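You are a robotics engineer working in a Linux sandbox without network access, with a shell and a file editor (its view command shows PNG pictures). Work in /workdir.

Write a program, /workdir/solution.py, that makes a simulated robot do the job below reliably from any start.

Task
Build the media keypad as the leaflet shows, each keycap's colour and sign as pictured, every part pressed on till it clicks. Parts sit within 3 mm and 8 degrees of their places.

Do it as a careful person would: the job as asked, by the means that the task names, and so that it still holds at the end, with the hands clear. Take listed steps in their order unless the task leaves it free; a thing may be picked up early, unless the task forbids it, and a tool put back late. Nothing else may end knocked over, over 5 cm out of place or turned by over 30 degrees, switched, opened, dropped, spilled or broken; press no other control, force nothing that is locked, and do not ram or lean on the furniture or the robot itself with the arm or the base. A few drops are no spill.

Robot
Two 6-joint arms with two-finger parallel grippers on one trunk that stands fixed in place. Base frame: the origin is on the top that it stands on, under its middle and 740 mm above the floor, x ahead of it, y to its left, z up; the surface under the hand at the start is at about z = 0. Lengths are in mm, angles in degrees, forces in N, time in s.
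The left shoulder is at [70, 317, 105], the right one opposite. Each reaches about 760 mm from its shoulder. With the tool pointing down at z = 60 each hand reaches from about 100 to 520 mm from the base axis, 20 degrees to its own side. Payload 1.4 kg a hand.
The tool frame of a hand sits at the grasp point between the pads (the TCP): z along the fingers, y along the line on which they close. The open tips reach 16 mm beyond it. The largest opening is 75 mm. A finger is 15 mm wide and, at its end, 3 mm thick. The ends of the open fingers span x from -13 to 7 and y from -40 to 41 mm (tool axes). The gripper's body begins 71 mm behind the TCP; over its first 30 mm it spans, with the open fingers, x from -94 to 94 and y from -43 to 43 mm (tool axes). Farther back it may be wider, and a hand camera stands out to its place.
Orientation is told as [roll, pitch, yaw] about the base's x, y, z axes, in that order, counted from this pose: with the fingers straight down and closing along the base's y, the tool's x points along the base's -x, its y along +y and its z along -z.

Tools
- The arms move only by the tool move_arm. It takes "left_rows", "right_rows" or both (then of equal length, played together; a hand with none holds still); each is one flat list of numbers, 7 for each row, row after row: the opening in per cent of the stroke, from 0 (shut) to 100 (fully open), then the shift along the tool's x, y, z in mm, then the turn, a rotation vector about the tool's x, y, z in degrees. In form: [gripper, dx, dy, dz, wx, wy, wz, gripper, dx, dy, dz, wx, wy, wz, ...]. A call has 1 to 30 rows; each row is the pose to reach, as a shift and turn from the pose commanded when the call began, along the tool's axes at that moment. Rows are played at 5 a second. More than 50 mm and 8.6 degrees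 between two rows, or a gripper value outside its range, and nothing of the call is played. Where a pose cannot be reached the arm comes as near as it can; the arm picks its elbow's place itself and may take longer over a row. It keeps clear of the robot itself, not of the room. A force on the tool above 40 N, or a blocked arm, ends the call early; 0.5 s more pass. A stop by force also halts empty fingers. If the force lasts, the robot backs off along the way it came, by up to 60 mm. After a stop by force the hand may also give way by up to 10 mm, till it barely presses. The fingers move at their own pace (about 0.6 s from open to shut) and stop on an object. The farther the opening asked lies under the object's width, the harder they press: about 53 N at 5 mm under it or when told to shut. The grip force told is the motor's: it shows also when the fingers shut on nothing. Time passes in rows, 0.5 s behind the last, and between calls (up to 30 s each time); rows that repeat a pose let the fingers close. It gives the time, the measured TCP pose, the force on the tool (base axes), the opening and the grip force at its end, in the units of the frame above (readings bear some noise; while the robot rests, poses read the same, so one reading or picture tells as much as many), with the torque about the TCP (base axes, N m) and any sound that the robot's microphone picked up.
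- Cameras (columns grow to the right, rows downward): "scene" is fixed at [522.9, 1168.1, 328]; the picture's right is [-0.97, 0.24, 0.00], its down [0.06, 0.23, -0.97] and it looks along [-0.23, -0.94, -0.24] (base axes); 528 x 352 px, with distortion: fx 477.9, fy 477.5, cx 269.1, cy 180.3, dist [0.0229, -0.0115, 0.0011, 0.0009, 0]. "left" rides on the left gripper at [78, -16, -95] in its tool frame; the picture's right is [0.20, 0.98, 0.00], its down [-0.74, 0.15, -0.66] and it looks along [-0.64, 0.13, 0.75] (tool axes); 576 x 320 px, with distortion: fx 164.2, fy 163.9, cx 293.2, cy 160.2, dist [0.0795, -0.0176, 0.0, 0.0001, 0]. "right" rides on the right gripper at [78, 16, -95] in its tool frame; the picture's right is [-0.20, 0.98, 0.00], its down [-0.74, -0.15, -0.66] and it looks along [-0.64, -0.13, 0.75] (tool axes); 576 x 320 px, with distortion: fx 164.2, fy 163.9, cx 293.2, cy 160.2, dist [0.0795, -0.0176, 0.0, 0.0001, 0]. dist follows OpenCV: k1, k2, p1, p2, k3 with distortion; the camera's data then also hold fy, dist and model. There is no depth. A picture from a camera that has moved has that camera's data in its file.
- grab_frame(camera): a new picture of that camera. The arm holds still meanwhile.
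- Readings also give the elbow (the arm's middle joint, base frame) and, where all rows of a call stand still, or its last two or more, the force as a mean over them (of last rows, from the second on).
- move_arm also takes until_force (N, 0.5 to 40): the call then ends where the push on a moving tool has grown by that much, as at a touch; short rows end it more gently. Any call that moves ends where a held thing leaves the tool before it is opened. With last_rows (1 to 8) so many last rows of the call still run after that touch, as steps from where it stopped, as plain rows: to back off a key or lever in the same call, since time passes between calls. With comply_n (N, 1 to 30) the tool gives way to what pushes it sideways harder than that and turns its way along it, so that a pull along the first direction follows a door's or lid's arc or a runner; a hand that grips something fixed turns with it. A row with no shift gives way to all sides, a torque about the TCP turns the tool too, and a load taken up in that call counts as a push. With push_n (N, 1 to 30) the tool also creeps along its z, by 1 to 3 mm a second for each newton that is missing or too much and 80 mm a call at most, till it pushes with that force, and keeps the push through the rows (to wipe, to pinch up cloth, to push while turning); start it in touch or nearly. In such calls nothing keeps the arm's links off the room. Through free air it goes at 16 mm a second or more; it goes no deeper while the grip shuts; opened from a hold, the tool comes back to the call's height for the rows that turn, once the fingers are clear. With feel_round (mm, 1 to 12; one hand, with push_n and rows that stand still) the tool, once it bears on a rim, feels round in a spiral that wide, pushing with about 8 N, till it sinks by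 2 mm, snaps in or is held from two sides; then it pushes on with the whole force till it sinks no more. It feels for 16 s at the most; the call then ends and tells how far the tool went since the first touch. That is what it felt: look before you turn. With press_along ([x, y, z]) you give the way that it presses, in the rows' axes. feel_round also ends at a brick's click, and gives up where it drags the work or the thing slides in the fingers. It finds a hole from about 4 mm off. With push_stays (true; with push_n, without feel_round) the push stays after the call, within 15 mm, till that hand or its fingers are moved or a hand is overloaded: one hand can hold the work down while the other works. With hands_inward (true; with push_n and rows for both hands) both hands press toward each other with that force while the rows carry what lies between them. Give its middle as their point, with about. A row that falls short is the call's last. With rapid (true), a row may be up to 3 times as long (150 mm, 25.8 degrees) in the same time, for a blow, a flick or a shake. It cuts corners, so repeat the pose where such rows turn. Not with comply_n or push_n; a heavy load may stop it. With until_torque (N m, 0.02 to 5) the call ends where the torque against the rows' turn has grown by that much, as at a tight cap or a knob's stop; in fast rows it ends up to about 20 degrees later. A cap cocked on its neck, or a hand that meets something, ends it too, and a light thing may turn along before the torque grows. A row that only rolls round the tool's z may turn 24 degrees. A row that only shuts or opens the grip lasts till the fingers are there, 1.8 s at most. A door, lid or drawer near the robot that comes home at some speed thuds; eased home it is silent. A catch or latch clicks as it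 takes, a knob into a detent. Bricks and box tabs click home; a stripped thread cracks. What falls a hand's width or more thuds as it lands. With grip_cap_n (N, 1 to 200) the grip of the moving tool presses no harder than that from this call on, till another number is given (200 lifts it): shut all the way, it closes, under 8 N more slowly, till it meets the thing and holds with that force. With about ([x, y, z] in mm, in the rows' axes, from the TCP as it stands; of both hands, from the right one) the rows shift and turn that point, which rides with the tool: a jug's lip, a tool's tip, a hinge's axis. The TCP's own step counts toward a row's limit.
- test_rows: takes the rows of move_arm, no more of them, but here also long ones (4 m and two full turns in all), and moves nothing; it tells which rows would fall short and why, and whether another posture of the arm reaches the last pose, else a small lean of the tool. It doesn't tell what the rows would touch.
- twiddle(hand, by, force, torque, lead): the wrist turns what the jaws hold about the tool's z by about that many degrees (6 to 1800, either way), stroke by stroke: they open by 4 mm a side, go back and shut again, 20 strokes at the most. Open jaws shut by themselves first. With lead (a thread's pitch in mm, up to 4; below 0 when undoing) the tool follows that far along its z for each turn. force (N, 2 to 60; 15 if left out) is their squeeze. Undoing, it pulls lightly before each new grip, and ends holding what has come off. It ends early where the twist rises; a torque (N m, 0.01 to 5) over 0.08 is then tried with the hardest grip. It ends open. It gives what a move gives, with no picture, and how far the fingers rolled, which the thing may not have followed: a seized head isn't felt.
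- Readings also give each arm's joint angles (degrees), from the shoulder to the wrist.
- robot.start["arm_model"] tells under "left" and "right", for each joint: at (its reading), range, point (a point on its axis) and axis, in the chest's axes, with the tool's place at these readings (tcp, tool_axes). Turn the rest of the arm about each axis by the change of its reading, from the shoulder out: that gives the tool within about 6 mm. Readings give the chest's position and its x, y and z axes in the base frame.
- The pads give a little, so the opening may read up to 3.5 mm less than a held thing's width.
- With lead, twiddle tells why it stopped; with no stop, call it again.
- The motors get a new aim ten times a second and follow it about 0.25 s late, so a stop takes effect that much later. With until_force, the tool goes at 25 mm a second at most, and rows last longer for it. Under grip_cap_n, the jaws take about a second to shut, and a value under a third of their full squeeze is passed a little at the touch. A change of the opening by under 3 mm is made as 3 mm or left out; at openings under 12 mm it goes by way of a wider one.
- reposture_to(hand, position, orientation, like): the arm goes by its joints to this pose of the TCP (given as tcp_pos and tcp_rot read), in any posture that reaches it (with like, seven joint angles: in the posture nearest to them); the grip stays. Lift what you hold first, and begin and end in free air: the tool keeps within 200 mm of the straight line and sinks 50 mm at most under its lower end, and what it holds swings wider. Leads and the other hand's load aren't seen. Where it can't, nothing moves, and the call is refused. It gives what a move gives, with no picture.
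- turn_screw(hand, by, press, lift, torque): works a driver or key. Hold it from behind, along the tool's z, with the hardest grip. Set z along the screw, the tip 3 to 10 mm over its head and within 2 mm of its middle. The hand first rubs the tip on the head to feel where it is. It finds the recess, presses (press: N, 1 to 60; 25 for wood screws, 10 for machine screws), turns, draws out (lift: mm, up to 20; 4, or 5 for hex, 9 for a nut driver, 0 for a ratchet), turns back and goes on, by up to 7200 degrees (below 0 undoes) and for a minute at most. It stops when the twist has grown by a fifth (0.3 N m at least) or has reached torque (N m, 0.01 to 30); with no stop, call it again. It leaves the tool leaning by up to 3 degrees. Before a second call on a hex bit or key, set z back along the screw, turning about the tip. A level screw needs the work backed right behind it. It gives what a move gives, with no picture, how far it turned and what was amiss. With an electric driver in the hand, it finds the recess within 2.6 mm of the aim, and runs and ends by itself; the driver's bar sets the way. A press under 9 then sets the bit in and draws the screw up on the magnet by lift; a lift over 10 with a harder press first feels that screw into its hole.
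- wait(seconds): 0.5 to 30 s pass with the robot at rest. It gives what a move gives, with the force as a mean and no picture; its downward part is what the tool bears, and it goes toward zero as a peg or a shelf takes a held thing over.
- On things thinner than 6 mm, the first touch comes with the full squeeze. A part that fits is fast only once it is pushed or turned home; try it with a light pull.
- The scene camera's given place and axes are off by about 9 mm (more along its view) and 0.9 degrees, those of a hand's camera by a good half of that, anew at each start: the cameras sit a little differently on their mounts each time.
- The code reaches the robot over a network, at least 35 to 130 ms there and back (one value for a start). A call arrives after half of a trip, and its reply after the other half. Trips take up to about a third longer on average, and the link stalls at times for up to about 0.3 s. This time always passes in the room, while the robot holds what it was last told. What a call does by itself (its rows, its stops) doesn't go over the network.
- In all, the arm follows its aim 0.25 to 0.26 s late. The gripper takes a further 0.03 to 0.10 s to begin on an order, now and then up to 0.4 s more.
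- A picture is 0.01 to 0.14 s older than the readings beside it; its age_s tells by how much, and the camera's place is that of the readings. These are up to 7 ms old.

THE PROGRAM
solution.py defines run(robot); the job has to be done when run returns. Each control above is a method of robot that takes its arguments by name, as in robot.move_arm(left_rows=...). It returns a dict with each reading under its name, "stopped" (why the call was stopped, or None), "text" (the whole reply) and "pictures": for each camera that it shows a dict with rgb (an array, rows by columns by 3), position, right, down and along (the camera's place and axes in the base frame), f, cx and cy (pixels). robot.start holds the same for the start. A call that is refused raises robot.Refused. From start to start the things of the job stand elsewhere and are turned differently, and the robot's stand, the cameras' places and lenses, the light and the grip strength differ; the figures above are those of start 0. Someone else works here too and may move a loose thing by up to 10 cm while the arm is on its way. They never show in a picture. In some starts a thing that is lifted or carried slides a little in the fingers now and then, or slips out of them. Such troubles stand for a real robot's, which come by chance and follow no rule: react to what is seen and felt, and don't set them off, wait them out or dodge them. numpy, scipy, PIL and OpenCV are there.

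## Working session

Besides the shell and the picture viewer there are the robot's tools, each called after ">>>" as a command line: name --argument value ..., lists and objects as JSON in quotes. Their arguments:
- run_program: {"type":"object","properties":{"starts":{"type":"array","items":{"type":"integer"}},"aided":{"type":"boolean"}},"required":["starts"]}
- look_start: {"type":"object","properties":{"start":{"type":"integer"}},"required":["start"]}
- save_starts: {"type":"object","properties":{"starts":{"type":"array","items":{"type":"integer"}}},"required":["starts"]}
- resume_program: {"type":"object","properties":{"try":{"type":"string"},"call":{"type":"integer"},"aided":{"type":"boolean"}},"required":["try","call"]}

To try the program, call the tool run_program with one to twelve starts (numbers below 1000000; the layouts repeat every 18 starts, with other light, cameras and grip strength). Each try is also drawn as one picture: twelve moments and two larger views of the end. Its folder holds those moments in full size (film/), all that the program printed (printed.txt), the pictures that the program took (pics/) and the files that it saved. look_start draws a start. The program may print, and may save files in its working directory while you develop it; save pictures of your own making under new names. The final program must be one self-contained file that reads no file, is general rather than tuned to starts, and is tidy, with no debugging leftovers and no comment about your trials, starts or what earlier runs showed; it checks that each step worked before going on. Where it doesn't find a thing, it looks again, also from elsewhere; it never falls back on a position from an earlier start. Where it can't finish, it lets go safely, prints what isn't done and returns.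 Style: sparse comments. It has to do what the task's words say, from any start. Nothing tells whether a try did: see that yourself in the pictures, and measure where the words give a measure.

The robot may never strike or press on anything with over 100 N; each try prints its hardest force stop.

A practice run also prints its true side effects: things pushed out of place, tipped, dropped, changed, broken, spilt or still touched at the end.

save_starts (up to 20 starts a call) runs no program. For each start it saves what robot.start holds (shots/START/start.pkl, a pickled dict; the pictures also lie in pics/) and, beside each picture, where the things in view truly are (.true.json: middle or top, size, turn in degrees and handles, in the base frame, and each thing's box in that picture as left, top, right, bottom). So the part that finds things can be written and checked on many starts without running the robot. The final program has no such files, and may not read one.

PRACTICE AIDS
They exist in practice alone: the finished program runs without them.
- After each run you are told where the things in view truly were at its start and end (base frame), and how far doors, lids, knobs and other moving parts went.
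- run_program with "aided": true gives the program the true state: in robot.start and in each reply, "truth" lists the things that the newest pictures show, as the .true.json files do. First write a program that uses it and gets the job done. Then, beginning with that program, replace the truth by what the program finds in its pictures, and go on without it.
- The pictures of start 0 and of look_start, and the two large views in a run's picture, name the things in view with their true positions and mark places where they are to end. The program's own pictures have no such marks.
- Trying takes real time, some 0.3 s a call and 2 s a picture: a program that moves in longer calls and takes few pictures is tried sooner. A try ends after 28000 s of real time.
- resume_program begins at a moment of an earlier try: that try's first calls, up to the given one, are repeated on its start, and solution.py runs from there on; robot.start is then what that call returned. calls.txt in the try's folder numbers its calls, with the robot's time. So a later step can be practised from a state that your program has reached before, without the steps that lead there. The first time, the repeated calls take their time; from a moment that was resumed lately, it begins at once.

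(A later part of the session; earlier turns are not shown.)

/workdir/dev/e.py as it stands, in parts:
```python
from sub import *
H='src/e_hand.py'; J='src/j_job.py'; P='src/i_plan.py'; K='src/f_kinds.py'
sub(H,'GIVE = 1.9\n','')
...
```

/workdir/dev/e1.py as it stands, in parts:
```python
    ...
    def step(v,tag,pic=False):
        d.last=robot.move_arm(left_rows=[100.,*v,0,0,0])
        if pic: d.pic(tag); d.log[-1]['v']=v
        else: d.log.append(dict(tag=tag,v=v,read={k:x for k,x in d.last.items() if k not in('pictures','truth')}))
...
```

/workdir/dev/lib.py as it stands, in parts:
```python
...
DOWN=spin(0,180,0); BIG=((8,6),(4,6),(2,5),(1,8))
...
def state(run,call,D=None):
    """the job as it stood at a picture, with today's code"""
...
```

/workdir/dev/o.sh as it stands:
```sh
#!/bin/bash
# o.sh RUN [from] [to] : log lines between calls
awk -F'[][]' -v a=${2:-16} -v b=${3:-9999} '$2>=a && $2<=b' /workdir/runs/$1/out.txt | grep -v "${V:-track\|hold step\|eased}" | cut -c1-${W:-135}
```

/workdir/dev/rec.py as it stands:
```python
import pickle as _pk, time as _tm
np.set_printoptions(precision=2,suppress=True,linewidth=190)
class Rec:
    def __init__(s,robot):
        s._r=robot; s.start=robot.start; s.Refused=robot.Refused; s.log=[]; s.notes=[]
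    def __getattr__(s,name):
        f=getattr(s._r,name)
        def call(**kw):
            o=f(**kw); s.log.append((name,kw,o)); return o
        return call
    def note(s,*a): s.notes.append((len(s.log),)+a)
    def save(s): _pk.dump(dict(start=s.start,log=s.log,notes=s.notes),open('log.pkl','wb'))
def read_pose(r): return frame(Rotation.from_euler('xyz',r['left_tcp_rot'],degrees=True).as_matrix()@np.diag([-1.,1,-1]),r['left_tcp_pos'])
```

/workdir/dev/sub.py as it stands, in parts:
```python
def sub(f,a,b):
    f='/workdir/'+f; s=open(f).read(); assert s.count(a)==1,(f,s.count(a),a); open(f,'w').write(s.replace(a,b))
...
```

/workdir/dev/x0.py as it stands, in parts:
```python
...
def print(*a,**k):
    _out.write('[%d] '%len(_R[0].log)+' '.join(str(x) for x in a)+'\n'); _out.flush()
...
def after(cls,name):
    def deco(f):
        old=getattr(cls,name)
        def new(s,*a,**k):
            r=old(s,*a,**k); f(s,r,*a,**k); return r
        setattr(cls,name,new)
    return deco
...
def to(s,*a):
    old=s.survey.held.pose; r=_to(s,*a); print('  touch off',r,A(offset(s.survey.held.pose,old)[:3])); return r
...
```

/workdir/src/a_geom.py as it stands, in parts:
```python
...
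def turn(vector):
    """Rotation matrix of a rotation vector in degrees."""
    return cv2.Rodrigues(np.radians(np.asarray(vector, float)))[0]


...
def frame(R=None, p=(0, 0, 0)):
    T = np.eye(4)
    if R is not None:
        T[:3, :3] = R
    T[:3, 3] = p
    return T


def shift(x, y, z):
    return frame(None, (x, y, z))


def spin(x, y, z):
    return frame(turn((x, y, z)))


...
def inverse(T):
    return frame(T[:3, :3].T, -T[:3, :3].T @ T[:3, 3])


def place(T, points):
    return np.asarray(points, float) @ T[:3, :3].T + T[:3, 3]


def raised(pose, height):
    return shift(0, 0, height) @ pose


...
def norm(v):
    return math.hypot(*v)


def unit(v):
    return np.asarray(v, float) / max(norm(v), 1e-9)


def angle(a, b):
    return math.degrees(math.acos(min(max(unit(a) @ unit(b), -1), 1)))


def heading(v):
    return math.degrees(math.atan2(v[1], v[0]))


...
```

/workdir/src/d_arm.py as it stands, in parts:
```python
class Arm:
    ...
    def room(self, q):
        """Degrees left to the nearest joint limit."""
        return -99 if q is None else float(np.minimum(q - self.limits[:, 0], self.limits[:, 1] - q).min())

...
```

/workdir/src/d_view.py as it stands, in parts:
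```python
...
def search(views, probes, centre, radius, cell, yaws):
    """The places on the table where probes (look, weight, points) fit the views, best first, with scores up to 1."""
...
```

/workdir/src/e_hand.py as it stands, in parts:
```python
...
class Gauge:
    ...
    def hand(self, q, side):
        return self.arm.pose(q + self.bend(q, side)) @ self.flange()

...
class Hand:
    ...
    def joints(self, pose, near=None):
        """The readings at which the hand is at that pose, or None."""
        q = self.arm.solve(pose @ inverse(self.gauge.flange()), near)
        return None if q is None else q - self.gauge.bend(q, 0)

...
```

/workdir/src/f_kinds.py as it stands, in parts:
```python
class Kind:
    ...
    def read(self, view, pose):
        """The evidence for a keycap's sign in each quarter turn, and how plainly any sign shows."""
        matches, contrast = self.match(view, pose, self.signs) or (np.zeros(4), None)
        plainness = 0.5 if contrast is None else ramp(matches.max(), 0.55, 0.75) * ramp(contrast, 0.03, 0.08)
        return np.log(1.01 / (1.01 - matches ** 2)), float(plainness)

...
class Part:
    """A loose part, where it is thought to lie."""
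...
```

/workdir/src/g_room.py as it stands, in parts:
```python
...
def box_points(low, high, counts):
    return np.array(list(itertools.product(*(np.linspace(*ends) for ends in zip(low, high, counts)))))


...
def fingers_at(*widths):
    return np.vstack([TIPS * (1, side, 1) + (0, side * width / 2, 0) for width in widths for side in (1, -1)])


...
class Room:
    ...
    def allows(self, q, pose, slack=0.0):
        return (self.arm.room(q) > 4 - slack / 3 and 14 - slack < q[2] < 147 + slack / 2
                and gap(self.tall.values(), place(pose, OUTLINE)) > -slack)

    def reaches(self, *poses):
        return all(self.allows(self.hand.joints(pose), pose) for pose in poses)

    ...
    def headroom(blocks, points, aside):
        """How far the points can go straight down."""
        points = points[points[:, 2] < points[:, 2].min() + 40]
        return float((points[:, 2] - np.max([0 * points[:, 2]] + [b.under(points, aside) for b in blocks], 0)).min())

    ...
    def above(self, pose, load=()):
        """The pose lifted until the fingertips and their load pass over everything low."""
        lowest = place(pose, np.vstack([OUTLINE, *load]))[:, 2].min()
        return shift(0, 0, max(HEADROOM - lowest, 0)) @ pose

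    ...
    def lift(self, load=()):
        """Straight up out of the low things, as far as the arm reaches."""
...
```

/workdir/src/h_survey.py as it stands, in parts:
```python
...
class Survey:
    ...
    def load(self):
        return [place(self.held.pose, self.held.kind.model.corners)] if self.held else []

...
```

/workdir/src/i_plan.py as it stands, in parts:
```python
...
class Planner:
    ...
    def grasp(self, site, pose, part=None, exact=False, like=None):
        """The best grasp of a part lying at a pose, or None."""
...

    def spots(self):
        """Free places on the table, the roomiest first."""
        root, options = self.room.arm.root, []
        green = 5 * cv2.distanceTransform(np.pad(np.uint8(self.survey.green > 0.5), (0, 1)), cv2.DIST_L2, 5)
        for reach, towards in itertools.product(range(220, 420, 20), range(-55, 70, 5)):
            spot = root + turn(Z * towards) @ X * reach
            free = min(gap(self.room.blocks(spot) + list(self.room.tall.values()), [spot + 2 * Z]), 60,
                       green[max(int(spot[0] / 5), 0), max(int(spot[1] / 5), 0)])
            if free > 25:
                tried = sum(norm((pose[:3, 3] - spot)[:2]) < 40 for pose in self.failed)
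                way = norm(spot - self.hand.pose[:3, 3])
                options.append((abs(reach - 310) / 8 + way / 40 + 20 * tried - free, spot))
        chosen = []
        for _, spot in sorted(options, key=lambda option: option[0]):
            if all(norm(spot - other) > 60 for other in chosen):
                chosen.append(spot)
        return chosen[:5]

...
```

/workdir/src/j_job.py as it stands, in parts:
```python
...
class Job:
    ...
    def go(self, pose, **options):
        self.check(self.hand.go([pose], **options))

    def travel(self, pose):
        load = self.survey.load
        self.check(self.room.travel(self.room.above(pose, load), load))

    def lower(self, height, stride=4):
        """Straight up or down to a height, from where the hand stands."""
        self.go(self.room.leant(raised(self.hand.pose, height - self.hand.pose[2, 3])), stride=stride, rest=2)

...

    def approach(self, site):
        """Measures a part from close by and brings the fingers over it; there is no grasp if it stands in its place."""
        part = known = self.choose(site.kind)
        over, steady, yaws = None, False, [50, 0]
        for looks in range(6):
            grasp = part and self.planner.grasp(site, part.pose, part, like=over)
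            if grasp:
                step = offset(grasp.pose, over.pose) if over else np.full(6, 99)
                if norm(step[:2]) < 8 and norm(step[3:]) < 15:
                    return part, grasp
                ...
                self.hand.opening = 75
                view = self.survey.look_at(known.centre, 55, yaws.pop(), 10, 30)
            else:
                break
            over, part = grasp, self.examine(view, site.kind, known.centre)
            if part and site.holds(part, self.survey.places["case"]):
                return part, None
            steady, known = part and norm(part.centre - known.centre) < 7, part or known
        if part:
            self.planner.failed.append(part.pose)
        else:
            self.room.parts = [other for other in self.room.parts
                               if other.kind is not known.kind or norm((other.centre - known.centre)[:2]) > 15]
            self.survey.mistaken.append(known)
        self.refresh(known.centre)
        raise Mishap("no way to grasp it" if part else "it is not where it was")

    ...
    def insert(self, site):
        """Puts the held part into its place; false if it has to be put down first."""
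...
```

```bash
cd /workdir && grep -n -A8 "^FINGER" src/b_models.py; cat src/d_arm.py | sed -n 1,66p; cat dev/t90.py; cat dev/view.py | head -30; grep -n "move_arm\|grab_frame" runs/042_start269/calls.txt | sed -n 350,362p | cut -c1-140
```

```text
120:FINGER = np.array([(-52, -64, 8, 3.3, 24.9, 3.8), (-25, -41.2, 8.45, 1.36, 12.8, 2.26),
121-                   (-5, -22, 6.9, 0.26, 6.9, 0.34), (16, -4.2, 7.9, 0, 2.77, 0)])
122-
123-
124-def finger_pieces(width, more=0.0):
125-    """Both fingers in the hand's frame, as wedges from the root to the tip."""
126-    sections = FINGER.copy()
127-    sections[-1, 0] += more
128-    pieces = []
class Arm:
    """Kinematics of the left arm, from the robot's own description."""

    JOINTS = [0, 1, 3, 4, 5, 6]

    def __init__(self, start):
        model, chest = start["arm_model"]["left"], np.array(start["chest position"])
        self.rest, self.limits, self.points, self.axes = (
            np.array(model[key], float)[self.JOINTS] for key in ("at", "range", "point", "axis"))
        self.points += chest
        self.axes /= np.linalg.norm(self.axes, axis=1, keepdims=True)
        self.tool = frame(squared(np.array(model["tool_axes"]).T), model["tcp"] + chest)
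        self.root = self.points[0] * (1, 1, 0)
        gap = self.points[4] - self.points[5]
        self.wrist = place(inverse(self.tool), self.points[5] + self.axes[5] * (gap @ self.axes[5]))
        self.length = np.linalg.norm(np.diff([*self.points[1:4], place(self.tool, self.wrist)], axis=0), axis=1).sum()

    def chain(self, q):
        """The tool's pose, and a point and the direction of each joint's axis."""
        R, t = np.eye(3), np.zeros(3)
        points, axes = np.empty((6, 3)), np.empty((6, 3))
        for i, step in enumerate(self.axes * (q - self.rest)[:, None]):
            points[i], axes[i] = R @ self.points[i] + t, R @ self.axes[i]
            R = R @ turn(step)
            t = points[i] - R @ self.points[i]
        return frame(R, t) @ self.tool, points, axes

    def pose(self, q):
        return self.chain(q)[0]

    def rates(self, q, point=None):
        """The tool's pose, and how a point on it shifts and turns for a degree of each joint."""
        T, points, axes = self.chain(q)
        return T, np.vstack([np.radians(cross(axes, (T[:3, 3] if point is None else point) - points)).T, axes.T])

    def solve(self, T, near=None):
        """Joint angles for a pose, or None if it lies beyond the arm's length."""
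        if norm(place(T, self.wrist) - self.points[1]) > self.length:
            return None
        if near is None:
            swung = heading(place(T, self.wrist) - self.root) - heading(place(self.tool, self.wrist) - self.root)
            near = np.array([self.rest[0] + wrap(swung) * self.axes[0, 2], 35, 120, 50, 90, 0])
            near[5] = turn_vector(T[:3, :3] @ self.pose(near)[:3, :3].T) @ self.chain(near)[2][5]
        q = np.array(near, float)
        for _ in range(25):
            now, J = self.rates(q)
            error = offset(T, now)
            if norm(error) < 0.01:
                q[5] = wrap(q[5])
                return q
            step = np.linalg.solve(J.T @ J + 1e-4 * np.eye(6), J.T @ error)
            q += step * min(1, 25 / np.abs(step).max())
        return None

    def room(self, q):
        """Degrees left to the nearest joint limit."""
        return -99 if q is None else float(np.minimum(q - self.limits[:, 0], self.limits[:, 1] - q).min())

    def weight(self, q):
        """Gravity's torque at each joint."""
        T, p, axes = self.chain(q)
        centres = np.array([(p[1] + p[2]) / 2, (p[2] + p[3]) / 2, p[3], p[5], place(T, (-44, 0, -95))])
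        loads = np.triu(np.ones((6, 5)), -1) * [1.4, 1.0, 0.5, 0.4, 0.7] * 9.81e-3
        return (cross(loads @ centres - loads.sum(1)[:, None] * p, -Z) * axes).sum(1)


from lib import *
J,v=state('042_start269',359); H=J.hand; R=J.room
print('limits',H.arm.limits.tolist(),'length',H.arm.length,'wrist',H.arm.wrist,'J2',H.arm.points[1])
for yaw in (0,90,-90):
  for p in (40,50,55,60,65,70,75,80):
    best=None
    for r in range(600,800,2):
        T=shift(*H.arm.root)@spin(0,0,20)@shift(r,0,6)@spin(0,-p,0)@spin(0,0,yaw)@DOWN@shift(-2,0,-16)
        q=H.joints(T)
        if R.allows(q,T): best=r,q.round().tolist(),'body',place(T,BODY)[:,2].min().round(),'cam',(T@H.mount)[2,3].round(),'fing',place(T,fingers_at(25))[:,2].min().round(1)
    print(yaw,p,best)
for p in (50,):
    T=hand_frame(Y,p); print(T.round(2))
import sys,pickle,cv2,numpy as np
def load(run): return pickle.load(open(f'/workdir/runs/{run}/log.pkl','rb'))
def sheet(ims,cols,path='/workdir/dev/v.png'):
    h=max(i.shape[0] for i in ims); w=max(i.shape[1] for i in ims)
    ims=[cv2.copyMakeBorder(i,0,h-i.shape[0],0,w-i.shape[1],0) for i in ims]
    while len(ims)%cols: ims.append(np.zeros_like(ims[0]))
    g=np.vstack([np.hstack(ims[i:i+cols]) for i in range(0,len(ims),cols)])
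    cv2.imwrite(path,np.ascontiguousarray(g[:,:,::-1]))
def lab(im,t):
    im=np.ascontiguousarray(im).copy(); cv2.putText(im,str(t),(3,14),0,0.5,(255,0,255),1); return im
def zoom(im,x,y,w,h,k):
    return cv2.warpAffine(im,np.array([[k,0,-(x-w/2)*k],[0,k,-(y-h/2)*k]],float),(int(w*k),int(h*k)),flags=cv2.INTER_CUBIC)
if __name__=='__main__':
    L=load(sys.argv[1])['log']
    idx=[int(a) for a in sys.argv[2:]] or range(len(L))
    sheet([lab(L[i]['pic']['rgb'][::-1,::-1],f"{i} {L[i]['tag']}") for i in idx],3)
def proj(pic,P):
    P=np.atleast_2d(P)-pic['position']; z=P@pic['along']; x=P@pic['right']/z; y=P@pic['down']/z
    k1,k2,p1,p2,k3=pic['dist']; r=x*x+y*y; m=1+k1*r+k2*r*r
    return np.c_[pic['cx']+pic['f']*(x*m+2*p1*x*y+p2*(r+2*x*x)),pic['cy']+pic['fy']*(y*m+p1*(r+2*y*y)+2*p2*x*y)]
def pics(run):
    return [(i+1,o['pictures']['left']['rgb']) for i,(n,k,o) in enumerate(load(run)['log']) if n=='grab_frame' and 'left' in o['pictures']]
def crops(run,calls,cols=4,w=110,h=90,k=4,dy=0,dx=0):
    P=dict(pics(run)); sheet([lab(zoom(np.ascontiguousarray(P[c][::-1,::-1]),283+dx,185+dy,w,h,k),c) for c in calls],cols)
350:350 726.6 s move_arm
351:351 728.6 s move_arm
352:352 729.9 s move_arm
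353:353 731.1 s move_arm
354:354 732.1 s move_arm
355:355 741.1 s move_arm
356:356 745.1 s move_arm
357:357 747.2 s move_arm
358:358 749.0 s move_arm
359:359 749.1 s grab_frame
360:360 759.3 s move_arm
361:361 762.0 s move_arm
362:362 763.8 s move_arm
```

```bash
cd /workdir && W=200 dev/o.sh 042_start269 2>/dev/null | grep -n -A14 "== switch 6" | cut -c1-200; sed -n 60,218p src/f_kinds.py
```

```text
128:[354] == switch 6 t 732 cpu 204
129-[359]   examine [714.6 547.0 8.1] y41 t0 m0.54 fl(0, False) lean0 moved 65.6 
130-[363]   examine [714.7 546.1 8.2] y46 t0 m0.53 fl(0, False) lean0 moved 0.9 
131-[366]   examine [714.4 544.7 8.1] y46 t0 m0.64 fl(0, False) lean0 moved 1.4 
132-[368] found holder [529 501 -134]
133-[368] switch 6: no way to grasp it; trying again
134-[371]   examine [713.4 545.4 8.1] y45 t0 m0.48 fl(0, False) lean0 moved 1.2 
135-[374]   examine [714.4 545.0 8.2] y44 t0 m0.66 fl(0, False) lean0 moved 1.1 
136-[376] found holder [529 501 -134]
137-[376] switch 6: no way to grasp it; trying again
138-[379]   examine [712.4 545.0 8.0] y47 t0 m0.47 fl(0, False) lean0 moved 2.1 
139-[382]   examine [714.6 544.6 8.1] y42 t0 m0.63 fl(0, False) lean0 moved 2.3 
140-[384] found holder [529 500 -134]
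141-[384] switch 6: no way to grasp it; trying again
142-[387]   examine [712.7 545.1 8.0] y48 t0 m0.47 fl(0, False) lean0 moved 2.1 
            matches.append(max((drawn @ seen / (np.linalg.norm(drawn, axis=1) * norm(seen) + 1e-6)).max(), 0))
        return np.array(matches), seen.std() / bright.mean()

    def read(self, view, pose):
        """The evidence for a keycap's sign in each quarter turn, and how plainly any sign shows."""
        matches, contrast = self.match(view, pose, self.signs) or (np.zeros(4), None)
        plainness = 0.5 if contrast is None else ramp(matches.max(), 0.55, 0.75) * ramp(contrast, 0.03, 0.08)
        return np.log(1.01 / (1.01 - matches ** 2)), float(plainness)

    def righted(self, view, pose):
        """The pose of a keycap or the knob with that face up which shows: the top, or the one with the socket."""
        flip = shift(*self.middle) @ spin(180, 0, 0) @ shift(*-self.middle)
        upright = pose if pose[2, 2] > 0 else pose @ flip
        seen = self.match(view, upright, [self.model.pieces[1:2]] + self.signs)
        if seen is None:
            return pose
        matches, contrast = seen
        return upright @ flip if matches[0] > max(0.55, *matches[1:]) and contrast > 0.08 else upright


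SWITCH = Kind("switch", switch_model(), {"red": 1, "grey": 1, "other": 1}, [(0, 0, 32), (79, 0, 14), (113, 0, 14)],
              core=(15.6, 15.6, 2.8), tips=0.2, fold=4, foot=6.2)
CAPS = [Kind(colour + " keycap", cap_model(colour), {colour: 1},
             [(0, 0, 48), (108, 0, 12), (-108, 0, 12), (0, 108, 12), (0, -108, 12), (180, 0, 30)],
             core=(18, 18, 4.4), tips=2.0, never="red" if colour == "white" else None, enough=0.25)
        for colour in SIGNS]
DISPLAY = Kind("display", display_model(), {"black": 1, "other": 0.5},
               [(0, 0, 0), (25, 0, 43), (90, 0, 20), (-90, 0, 20), (-59, 0, 0), (180, 0, 25),
                (0, 90, 12), (0, -90, 12)],
               core=(34, 20, 9.8), tips=5.0, foot=6.6, home=15, enough=0.25)
KNOB = Kind("knob", knob_model(), {"copper": 1}, [(0, 0, 45), (90, 0, 18), (180, 0, 30)],
            core=(22, 22, 13.3), tips=4.0, fold=24, enough=0.62)
KINDS = [SWITCH, *CAPS, DISPLAY, KNOB]


class Site:
    """A part's place in the case, with heights above it: where the part catches, below which it is surely inside,
    above which it has surely missed, where it meets the rim, where it clears its neighbours, and where it is aimed."""

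    def __init__(self, name, kind, at, seat, heights, fine):
        self.name, self.kind, self.pose, self.at, self.fine = name, kind, shift(*at, seat), at, fine
        self.catch, self.inside, self.doubt, self.entry, self.clear, self.watch = heights
        self.pieces = [piece.moved(self.pose) for piece in kind.upper.pieces]
        beside = (at[0], at[1] - math.copysign(9, at[1]), kind.foot)
        self.bare = beside if kind.foot else (54, -36, 0) if kind is KNOB else (38, 12, 0)

    def holds(self, part, case):
        """Whether a part that was seen stands upright in this place."""
        seat = case @ self.pose
        pose = self.kind.sighted(part.pose, part.eye, part.centre, seat[2, 3] + 0.8, True)
        step = offset(pose, seat)
        return norm(step[:2]) < 2.8 and pose[2, 2] > 0.98 and abs(wrap(step[5], 360 / self.kind.fold)) < 10


SITES = [Site(f"switch {i + 1}", SWITCH, at, 0.0, (1.7, 3.4, 3.4, 6.2, 8.7, 10.7), 0.6) for i, at in enumerate(HOLES)]
SITES += [Site(kind.name, kind, at, 6.6, (1.0, 1.9, 5.5, 3.7, 11.5, 13.5), 0.8) for kind, at in zip(CAPS, HOLES)]
SITES += [Site("display", DISPLAY, SLOT_BODY, 0.0, (5.0, 3.4, 6.1, 6.6, 9.5, 33), 0.45),
          Site("knob", KNOB, SHAFT, 1.0, (1.0, 5.3, 8.5, 10.2, 13, 15), 0.8)]


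class Part:
    """A loose part, where it is thought to lie."""

    def __init__(self, kind, pose):
        self.kind, self.merit, self.votes = kind, 1.0, np.zeros(4)
        self.lay(pose)

    def lay(self, pose):
        self.pose, self.centre, self.block = pose, self.kind.centre(pose), prism(place(pose, self.kind.model.corners))

    def refine(self):
        return self


class Sighting(Part):
    """A part as one view shows it: the best of all the ways it could lie at a spot."""

    def __init__(self, kind, view, spot, floors, tumbled):
        self.kind, self.view, self.eye, self.leans, self.merit = kind, view, view.pose[:3, 3], False, 0
        self.spot, self.refined = spot, False
        self.rests, self.votes = kind.rests if tumbled or kind.foot else kind.rests[:1], np.zeros(4)
        self.ground = ["table"] + ["orange"] * (kind is not KNOB)
        self.ground += ["tray"] * any(height not in (0, HOLDER_HEIGHT) for height, _ in floors)
        self.around = spot + np.array(circle(-7, 2 * kind.radius + 10) + circle(9, 2 * kind.radius + 10))
        self.patches = {floor: Patch(view, self.model(floor), self.around, 1, self.ground) for floor in floors}
        trials = self.tried(self.rests[:1], 15)
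        if self.merit < max(0.5, kind.enough):
            self.tried(self.rests[1:], 30, trials)

    def tried(self, rests, step, trials=()):
        """Slides the part over the picture in each way of lying, and takes the best."""
        kind, view, spot, trials = self.kind, self.view, self.spot, list(trials)
        reach = int(view.lens.f * 0.6 * kind.radius / norm(spot - self.eye)) + 1
        for (floor, patch), rest in itertools.product(self.patches.items(), rests):
            span = 360 // kind.fold if abs(rest[2, 2]) > 0.999 else 360
            for yaw in range(0, span, step) if rest[2, 2] > 0.999 or not floor[1] else ():
                pose = kind.sighted(spin(0, 0, yaw) @ rest, self.eye, spot, *floor)
                score, slid = patch.slide(pose, reach)
                pose = kind.sighted(pose, self.eye, view.beneath(view.pixels(spot) + slid, spot[2]), *floor)
                trials.append((score, pose, floor))
        trials.sort(key=lambda trial: -trial[0])
        if trials:
            self.take(*trials[0][1:])
        return trials

    def model(self, floor):
        return self.kind.upper if floor[1] else self.kind.model

    def take(self, pose, floor):
        kind = self.kind
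        self.lay(pose)
        self.floor, self.merit = floor, self.patches[floor].merit(pose)
        if kind.never:
            top = place(pose, circle(kind.high[2], 4))
            self.merit -= float(self.view.sample(self.view.looks[kind.never], top[None]).mean())

    def fit(self, pose, floor, tilt, plan):
        guess = self.kind.sighted(pose, self.eye, self.kind.centre(pose), *floor)
        fit = Fit(self.model(floor), [self.view], guess, (8, 8, 0.2 + tilt / 20, tilt, tilt, 30), plan,
                  around=self.around, ground=self.ground)
        fit.floor, fit.up = floor, guess[2, :3]
        fit.cost += 0.1 * fit.area * (fit.pose[2, 2] < 0.8) - 0.5 * fit.patches[0].slide(fit.pose, 0)[0]
        return fit

    def refine(self):
        """Fits the likeliest different poses closely, at rest and leaning."""
        if self.refined:
            return self
        self.refined = True
        trials, chosen = self.tried(self.rests, 15), []
        for upright in (True, False):
            group = []
            for _, pose, floor in trials:
                if len(group) < 6 and (pose[2, 2] > 0.8) == upright and all(
                        floor != other or norm(offset(pose, near)[3:]) > 25 for near, other in group):
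                    group.append((pose, floor))
            chosen += group
        fits = sorted((self.fit(*trial, 1, ((1, 8),)) for trial in chosen), key=lambda fit: fit.cost)
        resting = fits[0]
        for _ in range(2):
            fits = [self.fit(fit.pose, fit.floor, 15, ((1, 6),)) for fit in fits[:4]]
        leaning = min(fits, key=lambda fit: fit.cost)
        poised = self.kind is DISPLAY and resting.up[2] > 0.999 and not resting.floor[1]
        self.leans = poised or (leaning.cost < resting.cost - 0.12 * resting.area - 8
                                and angle(leaning.pose[2, :3], resting.pose[2, :3]) > 7)
        fit = leaning if self.leans else resting
        self.take(fit.pose, fit.floor)
        if not self.leans:
            level = nudge(fit.pose, np.r_[0, 0, 0, swing(fit.pose[:3, :3] @ fit.up, Z)])
            self.lay(shift(*self.centre - self.kind.centre(level)) @ level)
        if not self.kind.foot and len(self.rests) > 1 and abs(self.pose[2, 2]) > 0.8:
            self.lay(self.kind.righted(self.view, self.pose))
        if self.kind.marks:
            votes, plainness = self.kind.read(self.view, self.pose)
            self.votes, self.merit = np.roll(votes, -votes.argmax()), self.merit * plainness
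            self.lay(self.pose @ spin(0, 0, 90 * votes.argmax()))
        return self
```

```bash
cd /workdir && cat > dev/t91.py <<'E'
from lib import *
J,v=state('042_start269',359); H=J.hand; R=J.room
print('limits',H.arm.limits.tolist())
for yaw in (0,45,60,75,90,105,120,-60,-90,-110):
  for p in (30,40,45,50,55,60,65):
    best=None
    A=spin(0,-p,0)@spin(0,0,yaw)@DOWN
    F=place(A,fingers_at(0)); low=F[F[:,2].argmin()]
    for r in range(600,800,2):
        T=shift(*H.arm.root)@spin(0,0,20)@shift(r,0,3)@shift(*-low)@A
        q=H.joints(T)
        if R.allows(q,T): best=r,q.round().tolist(),'body',place(T,BODY)[:,2].min().round(),'lowpt',place(inverse(A),low).round(), 'up',R.reaches(raised(T,22)), 'above',R.reaches(R.above(T))
    if best and best[3]>0: print(yaw,p,best)
E
python dev/t91.py
```

```text
limits [[-148.0, 173.0], [-88.0, 118.0], [2.0, 175.0], [-88.0, 88.0], [2.0, 178.0], [-118.0, 118.0]]
0 30 (602, [-20.0, 73.0, 15.0, 62.0, 90.0, -1.0], 'body', np.float64(44.0), 'lowpt', array([ 8.,  0., 17.]), 'up', False, 'above', False)
0 40 (648, [-20.0, 73.0, 19.0, 47.0, 90.0, -1.0], 'body', np.float64(22.0), 'lowpt', array([ 8.,  0., 17.]), 'up', False, 'above', False)
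0 45 (670, [-20.0, 74.0, 20.0, 40.0, 90.0, -1.0], 'body', np.float64(11.0), 'lowpt', array([ 8.,  0., 17.]), 'up', False, 'above', False)
45 30 (612, [-23.0, 70.0, 22.0, 57.0, 88.0, 41.0], 'body', np.float64(47.0), 'lowpt', array([ 8.,  3., 17.]), 'up', False, 'above', False)
45 40 (658, [-23.0, 73.0, 22.0, 44.0, 88.0, 41.0], 'body', np.float64(30.0), 'lowpt', array([ 8.,  3., 17.]), 'up', False, 'above', False)
45 45 (680, [-23.0, 75.0, 21.0, 39.0, 88.0, 41.0], 'body', np.float64(22.0), 'lowpt', array([ 8.,  3., 17.]), 'up', False, 'above', False)
45 50 (700, [-23.0, 76.0, 22.0, 31.0, 88.0, 42.0], 'body', np.float64(13.0), 'lowpt', array([ 8.,  3., 17.]), 'up', False, 'above', False)
45 55 (720, [-23.0, 80.0, 17.0, 27.0, 87.0, 42.0], 'body', np.float64(5.0), 'lowpt', array([ 8.,  3., 17.]), 'up', False, 'above', False)
60 30 (622, [-24.0, 72.0, 20.0, 57.0, 88.0, 55.0], 'body', np.float64(44.0), 'lowpt', array([ 8.,  3., 17.]), 'up', False, 'above', False)
60 40 (666, [-24.0, 73.0, 23.0, 43.0, 87.0, 56.0], 'body', np.float64(27.0), 'lowpt', array([ 8.,  3., 17.]), 'up', False, 'above', False)
60 45 (688, [-24.0, 76.0, 20.0, 38.0, 87.0, 56.0], 'body', np.float64(19.0), 'lowpt', array([ 8.,  3., 17.]), 'up', False, 'above', False)
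60 50 (708, [-24.0, 78.0, 18.0, 32.0, 87.0, 56.0], 'body', np.float64(10.0), 'lowpt', array([ 8.,  3., 17.]), 'up', False, 'above', False)
60 55 (726, [-24.0, 80.0, 18.0, 25.0, 87.0, 56.0], 'body', np.float64(1.0), 'lowpt', array([ 8.,  3., 17.]), 'up', False, 'above', False)
75 30 (634, [-25.0, 75.0, 16.0, 59.0, 88.0, 70.0], 'body', np.float64(44.0), 'lowpt', array([ 8.,  3., 17.]), 'up', False, 'above', False)
75 40 (676, [-25.0, 74.0, 23.0, 43.0, 87.0, 70.0], 'body', np.float64(27.0), 'lowpt', array([ 8.,  3., 17.]), 'up', False, 'above', False)
75 45 (698, [-25.0, 79.0, 16.0, 39.0, 87.0, 70.0], 'body', np.float64(18.0), 'lowpt', array([ 8.,  3., 17.]), 'up', False, 'above', False)
75 50 (716, [-25.0, 79.0, 20.0, 31.0, 87.0, 71.0], 'body', np.float64(9.0), 'lowpt', array([ 8.,  3., 17.]), 'up', False, 'above', False)
75 55 (732, [-24.0, 79.0, 22.0, 22.0, 86.0, 71.0], 'body', np.float64(1.0), 'lowpt', array([ 8.,  3., 17.]), 'up', False, 'above', False)
90 30 (646, [-25.0, 75.0, 17.0, 57.0, 88.0, 84.0], 'body', np.float64(46.0), 'lowpt', array([ 8.,  3., 17.]), 'up', False, 'above', False)
90 40 (688, [-25.0, 76.0, 20.0, 43.0, 87.0, 85.0], 'body', np.float64(30.0), 'lowpt', array([ 8.,  3., 17.]), 'up', False, 'above', False)
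90 45 (708, [-25.0, 79.0, 17.0, 38.0, 87.0, 85.0], 'body', np.float64(21.0), 'lowpt', array([ 8.,  3., 17.]), 'up', False, 'above', False)
90 50 (726, [-25.0, 82.0, 15.0, 32.0, 87.0, 86.0], 'body', np.float64(12.0), 'lowpt', array([ 8.,  3., 17.]), 'up', False, 'above', False)
90 55 (740, [-25.0, 80.0, 23.0, 21.0, 86.0, 86.0], 'body', np.float64(4.0), 'lowpt', array([ 8.,  3., 17.]), 'up', False, 'above', False)
105 30 (658, [-24.0, 75.0, 18.0, 57.0, 88.0, 101.0], 'body', np.float64(44.0), 'lowpt', array([-4.,  1., 17.]), 'up', False, 'above', False)
105 40 (698, [-24.0, 76.0, 23.0, 41.0, 88.0, 101.0], 'body', np.float64(27.0), 'lowpt', array([-4.,  1., 17.]), 'up', False, 'above', False)
105 45 (718, [-23.0, 80.0, 18.0, 36.0, 88.0, 101.0], 'body', np.float64(18.0), 'lowpt', array([-4.,  1., 17.]), 'up', False, 'above', False)
105 50 (734, [-23.0, 80.0, 21.0, 28.0, 88.0, 101.0], 'body', np.float64(9.0), 'lowpt', array([-4.,  1., 17.]), 'up', False, 'above', False)
-60 30 (620, [-16.0, 71.0, 22.0, 57.0, 92.0, -58.0], 'body', np.float64(44.0), 'lowpt', array([ 8., -3., 17.]), 'up', False, 'above', False)
-60 40 (666, [-16.0, 74.0, 19.0, 46.0, 93.0, -58.0], 'body', np.float64(27.0), 'lowpt', array([ 8., -3., 17.]), 'up', False, 'above', False)
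-60 45 (686, [-16.0, 74.0, 23.0, 37.0, 93.0, -58.0], 'body', np.float64(19.0), 'lowpt', array([ 8., -3., 17.]), 'up', False, 'above', False)
-60 50 (706, [-16.0, 77.0, 22.0, 31.0, 93.0, -59.0], 'body', np.float64(10.0), 'lowpt', array([ 8., -3., 17.]), 'up', False, 'above', False)
-60 55 (724, [-16.0, 78.0, 22.0, 24.0, 93.0, -59.0], 'body', np.float64(1.0), 'lowpt', array([ 8., -3., 17.]), 'up', False, 'above', False)
-90 30 (644, [-15.0, 73.0, 20.0, 57.0, 93.0, -87.0], 'body', np.float64(46.0), 'lowpt', array([ 8., -3., 17.]), 'up', False, 'above', False)
-90 40 (686, [-15.0, 75.0, 22.0, 43.0, 93.0, -88.0], 'body', np.float64(30.0), 'lowpt', array([ 8., -3., 17.]), 'up', False, 'above', False)
-90 45 (706, [-15.0, 77.0, 20.0, 37.0, 93.0, -88.0], 'body', np.float64(21.0), 'lowpt', array([ 8., -3., 17.]), 'up', False, 'above', False)
-90 50 (724, [-15.0, 80.0, 20.0, 30.0, 94.0, -88.0], 'body', np.float64(12.0), 'lowpt', array([ 8., -3., 17.]), 'up', False, 'above', False)
-90 55 (740, [-15.0, 82.0, 20.0, 23.0, 94.0, -89.0], 'body', np.float64(4.0), 'lowpt', array([ 8., -3., 17.]), 'up', False, 'above', False)
-110 30 (660, [-16.0, 76.0, 16.0, 58.0, 92.0, -108.0], 'body', np.float64(44.0), 'lowpt', array([-4., -1., 17.]), 'up', False, 'above', False)
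-110 40 (700, [-17.0, 76.0, 21.0, 42.0, 92.0, -109.0], 'body', np.float64(25.0), 'lowpt', array([-4., -1., 17.]), 'up', False, 'above', False)
-110 45 (718, [-17.0, 78.0, 22.0, 34.0, 93.0, -109.0], 'body', np.float64(15.0), 'lowpt', array([-4., -1., 17.]), 'up', False, 'above', False)
-110 50 (736, [-17.0, 82.0, 18.0, 30.0, 93.0, -109.0], 'body', np.float64(6.0), 'lowpt', array([-4., -1., 17.]), 'up', False, 'above', False)
```

```bash
cd /workdir && for d in runs/0{3,4}*; do n=$(grep -c "no way to grasp" $d/out.txt 2>/dev/null); [ "${n:-0}" -gt 0 ] && echo $d $n $(grep -B3 -m1 "no way to grasp" $d/out.txt | grep examine | tail -1 | cut -c1-100); done; echo; cat runs/0{3,4}*/out.txt | grep examine | grep -o "moved [0-9.]*" | awk '$2>25{print int($2/10)*10}' | sort -n | uniq -c; ls -d runs/0{3,4}* | wc -l; python - <<'E'
import pickle,numpy as np
L=pickle.load(open('dev/layouts.pkl','rb'))
for s in range(18):
    r={}
    for o in L[s]: r.setdefault(o[0].split()[-1],[]).append(np.hypot(o[1]-60,o[2]-300))
    print(s,{k:(int(min(v)),int(max(v))) for k,v in r.items() if k in('switch','keycap','display','knob','module')}, )
print({o[0] for o in L[0]})
E
```

```text
runs/030_start158 15 [380] examine [316.9 400.1 22.5] y-39 t2 m0.20 fl(16.8, False) lean0 moved 2.0 key sw[318 398 19]
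runs/042_start269 16 [366] examine [714.4 544.7 8.1] y46 t0 m0.64 fl(0, False) lean0 moved 1.4

      4 20
      6 30
      4 40
      3 50
      5 60
      2 70
      4 80
      2 90
      2 130
      1 140
      3 150
      1 170
74
0 {'switch': (421, 561), 'keycap': (154, 224), 'module': (350, 350), 'knob': (229, 229)}
1 {'switch': (447, 567), 'keycap': (165, 223), 'module': (376, 376), 'knob': (224, 224)}
2 {'switch': (348, 613), 'keycap': (156, 209), 'module': (413, 413), 'knob': (206, 206)}
3 {'switch': (395, 599), 'keycap': (120, 190), 'module': (525, 525), 'knob': (201, 201)}
4 {'switch': (431, 623), 'keycap': (158, 225), 'module': (420, 420), 'knob': (189, 189)}
5 {'switch': (420, 566), 'keycap': (147, 204), 'module': (377, 377)}
6 {'switch': (348, 582), 'keycap': (145, 202), 'module': (534, 534), 'knob': (189, 189)}
7 {'switch': (475, 567), 'keycap': (170, 229), 'module': (349, 349), 'knob': (205, 205)}
8 {'switch': (472, 580), 'keycap': (167, 221), 'module': (431, 431), 'knob': (217, 217)}
9 {'switch': (391, 599), 'keycap': (168, 227), 'module': (482, 482), 'knob': (203, 203)}
10 {'switch': (356, 528), 'keycap': (170, 227), 'module': (573, 573), 'knob': (225, 225)}
11 {'switch': (419, 621), 'keycap': (141, 202), 'module': (375, 375), 'knob': (177, 177)}
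12 {'switch': (345, 575), 'keycap': (140, 191), 'module': (437, 437)}
13 {'switch': (414, 606), 'keycap': (130, 188), 'module': (366, 366), 'knob': (191, 191)}
14 {'switch': (456, 598), 'keycap': (134, 193), 'module': (607, 607), 'knob': (176, 176)}
15 {'switch': (429, 589), 'keycap': (145, 214), 'module': (346, 346), 'knob': (221, 221)}
16 {'switch': (347, 604), 'keycap': (136, 194), 'module': (401, 401), 'knob': (197, 197)}
17 {'switch': (467, 644), 'keycap': (146, 203), 'module': (407, 407), 'knob': (190, 190)}
{'key switch', 'keypad case', 'blue keycap', 'white keycap', 'copper knob', 'yellow keycap', 'display module', 'switch holder', 'keycap tray', 'green keycap', 'red keycap', 'purple keycap'}
```

```bash
cd /workdir && python - <<'E'
import glob,re,numpy as np
for d in sorted(glob.glob('runs/0[234]*/out.txt')):
    site=None; L=open(d).read().split('\n'); last=''
    for i,l in enumerate(L):
        m=re.search(r'== (.*) t \d',l)
        if m: site=m.group(1); first=True; bad=False
        if 'trying again' in l and 'not where' not in l or 'put down' in l: bad=True
        m=re.search(r'examine \[([-\d. ]+)\].*fl\((\S+),.*moved ([\d.]+)',l)
        if m and float(m.group(3))>28 and not bad:
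            p=np.array(m.group(1).split(),float); print(d[5:17],site,p.round(),'r',int(np.hypot(p[0]-60,p[1]-300)),'fl',m.group(2),'moved',m.group(3))
E
```

```text
020_start12/ switch 2 [373. 516.   8.] r 379 fl 0 moved 50.8
021_start0/o switch 2 [568. 355.   9.] r 511 fl 0 moved 43.3
021_start0/o display [371. 451.  11.] r 345 fl 0 moved 32.3
023_start108 switch 3 [546. 393.   8.] r 494 fl 0 moved 45.7
023_start108 switch 4 [608. 444.   8.] r 566 fl 0 moved 89.3
023_start108 white keycap [196. 142.   9.] r 208 fl 4.0 moved 85.8
023_start111 switch 3 [496. 596.   9.] r 527 fl 0 moved 75.4
023_start113 switch 3 [596. 455.   8.] r 558 fl 0 moved 142.1
023_start120 switch 3 [508. 398.   8.] r 458 fl 0 moved 118.3
024_start130 switch 3 [661. 525.  17.] r 641 fl 0 moved 111.2
024_start130 switch 3 [673. 489.   9.] r 641 fl 0 moved 39.3
024_start130 white keycap [212. 177.  13.] r 195 fl 4.0 moved 51.1
024_start130 white keycap [263. 208.   9.] r 222 fl 4.0 moved 59.4
024_start135 white keycap [131. 132.   9.] r 182 fl 4.0 moved 31.0
024_start135 white keycap [142.  94.   9.] r 222 fl 4.0 moved 33.2
024_start135 white keycap [232. 182.   9.] r 208 fl 4.0 moved 125.6
024_start136 switch 5 [652. 435.   8.] r 606 fl 0 moved 64.0
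024_start136 white keycap [227. 147.   8.] r 226 fl 4.0 moved 120.4
024_start140 switch 3 [460. 518.   8.] r 455 fl 0 moved 57.8
024_start143 white keycap [134. 144.  20.] r 172 fl 4.0 moved 34.5
024_start143 white keycap [207. 177.   9.] r 191 fl 4.0 moved 81.1
029_start148 switch 3 [671. 489.   8.] r 639 fl 0 moved 58.7
030_start147 switch 5 [636. 445.   8.] r 594 fl 0 moved 70.9
030_start147 white keycap [158. 168.   8.] r 164 fl 4.0 moved 82.3
030_start149 white keycap [187. 155.   9.] r 193 fl 4.0 moved 35.3
030_start150 switch 3 [567. 388.   8.] r 514 fl 0 moved 40.2
030_start150 switch 5 [615. 481.   8.] r 583 fl 0 moved 151.1
030_start155 switch 4 [605. 472.   8.] r 571 fl 0 moved 63.7
030_start157 switch 2 [502. 324.   8.] r 443 fl 0 moved 66.6
030_start160 switch 3 [561. 382.   8.] r 508 fl 0 moved 83.2
031_start150 switch 4 [616. 481.   8.] r 585 fl 0 moved 153.0
031_start171 switch 4 [584. 515.   8.] r 566 fl 0 moved 81.1
031_start171 white keycap [238. 180.   8.] r 214 fl 4.0 moved 33.3
031_start174 switch 4 [563. 410.   8.] r 514 fl 0 moved 144.4
032_start183 white keycap [155. 167.   9.] r 163 fl 4.0 moved 80.6
036_start201 switch 5 [596. 500.   8.] r 572 fl 0 moved 90.2
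036_start223 switch 4 [545. 573.   8.] r 556 fl 0 moved 46.0
037_start233 white keycap [210. 175.   9.] r 194 fl 4.0 moved 31.1
037_start234 switch 1 [469. 295.   8.] r 408 fl 0 moved 64.9
037_start240 switch 6 [650. 520.   8.] r 629 fl 0 moved 53.2
038_start256 white keycap [264. 211.   9.] r 222 fl 4.0 moved 30.3
038_start257 white keycap [191. 159.   9.] r 192 fl 4.0 moved 95.7
038_start263 white keycap [200. 206.   9.] r 168 fl 4.0 moved 40.9
042_start269 switch 6 [715. 547.   8.] r 699 fl 0 moved 65.6
042_start276 switch 5 [617. 483.   8.] r 586 fl 0 moved 153.6
042_start277 white keycap [184. 132.   9.] r 208 fl 4.0 moved 74.9
042_start282 switch 6 [517. 644.   8.] r 571 fl 0 moved 64.2
042_start284 white keycap [150. 213.   8.] r 125 fl 4.0 moved 55.5
```

```bash
cd /workdir && cat dev/sub.py && python - <<'E'
import sys; sys.path.insert(0,'dev')
from sub import sub
sub('src/i_plan.py','''    def spots(self):
''','''    def stroke(self, part):
        """Where the shut hand, leant far outward, sets down behind a distant part and draws it to; or None."""
        spot, blocks = part.centre * (1, 1, 0), self.room.blocks(part.centre, part)
        if norm(spot - self.room.arm.root) < 620:
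            return None
        facing = shift(*spot) @ spin(0, 0, heading(spot - self.room.arm.root))
        points = np.vstack([fingers_at(0), box_points((-94, -43, -101), (94, 43, -71), (9, 2, 2))])
        for way, behind, swerve, lean, yaw in itertools.product(
                (80, 60, 40), (1.3, 0.7), (0, 30, -30), range(35, 61, 5), (90, -90)):
            path = [facing @ spin(0, 0, swerve) @ shift(x, 0, 0) for x in np.linspace(0, -way, 6)]
            beyond = facing[:3, :3] @ turn(Z * swerve) @ X * behind * part.kind.radius
            attitude = frame(facing[:3, :3]) @ spin(0, -lean, 0) @ spin(0, 0, yaw) @ DOWN @ shift(-1.85, 0, -16.8)
            poses = [shift(*step[:3, 3] + beyond) @ attitude for step in path]
            if (all(block.gap([step[:3, 3] for step in path]) > 1.5 * part.kind.radius for block in blocks)
                    and all(self.room.headroom(blocks, place(pose, points), 4) > -3 for pose in poses)
                    and self.room.reaches(poses[0], self.room.above(poses[0]), poses[-1])):
                return poses[0], poses[-1]
        return None

    def spots(self):
''')
sub('src/j_job.py','''        if part:
            self.planner.failed.append(part.pose)
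        else:
''','''        if part:
            self.planner.failed.append(part.pose)
            self.rake(part)
        else:
''')
sub('src/j_job.py','''    def approach(self, site):
''','''    def rake(self, part):
        """Draws a part nearer if it lies too far out for a grasp."""
        stroke = self.planner.stroke(part)
        if stroke:
            self.hand.opening, self.survey.dropped = 0, True
            self.travel(stroke[0])
            self.lower(stroke[0][2, 3])
            self.go(stroke[1], stride=6)
            part.lay(shift(*(stroke[1] - stroke[0])[:3, 3]) @ part.pose)
            self.room.lift()

    def approach(self, site):
''')
E
cat > dev/t92.py <<'E'
from lib import *
J,v=state('042_start269',366); H=J.hand; R=J.room
p=[p for p in R.parts if p.kind is SWITCH]; print([x.centre for x in p]); p=p[0]
root=H.arm.root
for d in (0,10,20,30,40,50):
  for a in (0,-6,6,-12,12):
    q=Part(SWITCH,shift(*root)@spin(0,0,a)@shift(*-root)@shift(*unit((p.centre-root)*(1,1,0))*d)@p.pose)
    keep=R.parts; R.parts=[x for x in keep if x is not p]+[q]
    t=time.time(); s=J.planner.stroke(q); g=J.planner.grasp(SITES[5],q.pose,q) if d==0 else None
    print(d,a,'r',int(norm((q.centre-root)[:2])),'grasp',g and g.pitch,s and ('lean',round(angle(s[0][:3,2],-Z)),'way',round(norm((s[1]-s[0])[:3,3])),H.joints(s[0]).round(),H.joints(s[1]).round()),'%.1f s'%(time.time()-t))
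    R.parts=keep
E
python dev/t92.py
```

```text
def sub(f,a,b):
    f='/workdir/'+f; s=open(f).read(); assert s.count(a)==1,(f,s.count(a),a); open(f,'w').write(s.replace(a,b))
def between(f,a,b,new):
    f='/workdir/'+f; s=open(f).read(); assert s.count(a)==1,(f,s.count(a),a); i=s.index(a); j=s.index(b,i+1) if b else len(s); open(f,'w').write(s[:i]+new+s[j:])
[array([714.67, 546.05,   8.19])]
0 0 r 699 grasp None ('lean', 50, 'way', 80, array([-26.,  71.,  39.,  19.,  86.,  85.]), array([-22.,  50.,  79.,  -0.,  89.,  88.])) 2.0 s
0 -6 r 699 grasp None ('lean', 55, 'way', 80, array([-19.,  67.,  50.,   6.,  87.,  86.]), array([-20.,  48.,  88., -12.,  86.,  86.])) 2.0 s
0 6 r 699 grasp None ('lean', 50, 'way', 80, array([-30.,  70.,  40.,  18.,  88.,  86.]), array([-35.,  51.,  77.,   1.,  84.,  83.])) 2.1 s
0 -12 r 699 grasp None None 2.7 s
0 12 r 699 grasp None ('lean', 55, 'way', 80, array([-37.,  67.,  50.,   6.,  87.,  86.]), array([-38.,  48.,  88., -12.,  86.,  86.])) 2.6 s
10 0 r 709 grasp None ('lean', 55, 'way', 80, array([-26.,  70.,  44.,  10.,  86.,  86.]), array([-22.,  51.,  82.,  -9.,  89.,  88.])) 0.1 s
10 -6 r 709 grasp None ('lean', 55, 'way', 80, array([-19.,  71.,  42.,  10.,  87.,  86.]), array([-20.,  50.,  84., -10.,  86.,  86.])) 0.0 s
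10 6 r 709 grasp None ('lean', 55, 'way', 80, array([-31.,  71.,  42.,  10.,  87.,  86.]), array([-32.,  50.,  84., -10.,  86.,  86.])) 0.0 s
10 -12 r 709 grasp None None 1.0 s
10 12 r 709 grasp None ('lean', 55, 'way', 80, array([-37.,  71.,  42.,  10.,  87.,  86.]), array([-38.,  50.,  84., -10.,  86.,  86.])) 0.1 s
20 0 r 719 grasp None ('lean', 55, 'way', 80, array([-24.,  74.,  36.,  14.,  88.,  87.]), array([-29.,  55.,  75.,  -6.,  84.,  84.])) 0.1 s
20 -6 r 719 grasp None ('lean', 55, 'way', 80, array([-18.,  74.,  36.,  14.,  88.,  87.]), array([-23.,  55.,  75.,  -6.,  84.,  84.])) 0.1 s
20 6 r 719 grasp None ('lean', 55, 'way', 80, array([-30.,  74.,  36.,  14.,  88.,  87.]), array([-35.,  55.,  75.,  -6.,  84.,  84.])) 0.1 s
20 -12 r 719 grasp None None 0.9 s
20 12 r 719 grasp None ('lean', 55, 'way', 80, array([-36.,  74.,  36.,  14.,  88.,  87.]), array([-41.,  55.,  75.,  -6.,  84.,  84.])) 0.2 s
30 0 r 729 grasp None None 0.7 s
30 -6 r 729 grasp None None 0.7 s
30 6 r 729 grasp None None 0.8 s
30 -12 r 729 grasp None None 0.7 s
30 12 r 729 grasp None ('lean', 60, 'way', 40, array([-36.,  75.,  39.,   5.,  87.,  87.]), array([-38.,  64.,  62.,  -7.,  85.,  86.])) 0.7 s
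40 0 r 739 grasp None None 0.4 s
40 -6 r 739 grasp None None 0.4 s
40 6 r 739 grasp None None 0.4 s
40 -12 r 739 grasp None None 0.5 s
40 12 r 739 grasp None ('lean', 60, 'way', 40, array([-36.,  77.,  36.,   6.,  87.,  87.]), array([-39.,  65.,  60.,  -6.,  85.,  86.])) 0.6 s
50 0 r 749 grasp None None 0.2 s
50 -6 r 749 grasp None None 0.3 s
50 6 r 749 grasp None None 0.2 s
50 -12 r 749 grasp None None 0.3 s
50 12 r 749 grasp None None 0.3 s
```

```bash
cd /workdir && python - <<'E'
import sys; sys.path.insert(0,'dev')
from sub import sub
sub('src/i_plan.py','self.room.reaches(poses[0], self.room.above(poses[0]), poses[-1])','self.room.reaches(poses[0], raised(poses[0], 28), self.room.above(poses[-1]))')
sub('src/j_job.py','''        stroke = self.planner.stroke(part)
        if stroke:
            self.hand.opening, self.survey.dropped = 0, True
            self.travel(stroke[0])
            self.lower(stroke[0][2, 3])
            self.go(stroke[1], stride=6)
            part.lay(shift(*(stroke[1] - stroke[0])[:3, 3]) @ part.pose)
            self.room.lift()
''','''        start, end = self.planner.stroke(part)
        if start is not None:
            self.hand.opening, self.survey.dropped = 0, True
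            self.travel(end)
            self.go(raised(start, 28), stride=15)
            self.go(start, stride=6, rest=1)
            self.go(end, stride=6)
            part.lay(shift(*(end - start)[:3, 3]) @ part.pose)
''')
sub('src/i_plan.py','''draws it to; or None."""
        spot, blocks = part.centre * (1, 1, 0), self.room.blocks(part.centre, part)
        if norm(spot - self.room.arm.root) < 620:
            return None
''','''draws it to."""
        spot, blocks = part.centre * (1, 1, 0), self.room.blocks(part.centre, part)
        if norm(spot - self.room.arm.root) < 620:
            return None, None
''')
sub('src/i_plan.py','''                return poses[0], poses[-1]
        return None
''','''                return poses[0], poses[-1]
        return None, None
''')
E
sed -i 's/s and (.lean/s[0] is not None and (\x27lean/' dev/t92.py; python dev/t92.py | awk '$2==0 || $2==6'
cat >> dev/x0.py <<'E'
@after(Planner,'stroke')
def _(s,r,part): print('  STROKE',r[0] is not None and (A(r[0][:3,3]),A(r[1][:3,3]),'lean %d'%angle(r[0][:3,2],-Z)))
E
dev/mk.sh f1
```

```text
0 0 r 699 grasp None ('lean', 50, 'way', 80, array([-26.,  71.,  39.,  19.,  86.,  85.]), array([-22.,  50.,  79.,  -0.,  89.,  88.])) 2.5 s
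0 6 r 699 grasp None ('lean', 50, 'way', 80, array([-30.,  70.,  40.,  18.,  88.,  86.]), array([-35.,  51.,  77.,   1.,  84.,  83.])) 2.6 s
10 0 r 709 grasp None ('lean', 55, 'way', 80, array([-26.,  70.,  44.,  10.,  86.,  86.]), array([-22.,  51.,  82.,  -9.,  89.,  88.])) 0.1 s
10 6 r 709 grasp None ('lean', 55, 'way', 80, array([-31.,  71.,  42.,  10.,  87.,  86.]), array([-32.,  50.,  84., -10.,  86.,  86.])) 0.1 s
20 0 r 719 grasp None ('lean', 55, 'way', 80, array([-25.,  76.,  32.,  16.,  87.,  86.]), array([-25.,  52.,  80.,  -8.,  86.,  86.])) 0.0 s
20 6 r 719 grasp None ('lean', 55, 'way', 80, array([-31.,  76.,  32.,  16.,  87.,  86.]), array([-31.,  52.,  80.,  -8.,  86.,  86.])) 0.0 s
30 0 r 729 grasp None ('lean', 55, 'way', 80, array([-25.,  77.,  29.,  17.,  87.,  86.]), array([-25.,  52.,  79.,  -8.,  86.,  86.])) 0.1 s
30 6 r 729 grasp None ('lean', 55, 'way', 80, array([-31.,  77.,  29.,  17.,  87.,  86.]), array([-31.,  52.,  79.,  -8.,  86.,  86.])) 0.1 s
40 0 r 739 grasp None False 0.4 s
40 6 r 739 grasp None ('lean', 60, 'way', 40, array([-32.,  83.,  23.,  13.,  86.,  86.]), array([-30.,  66.,  57.,  -4.,  87.,  87.])) 0.3 s
50 0 r 749 grasp None False 0.2 s
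50 6 r 749 grasp None False 0.3 s
```

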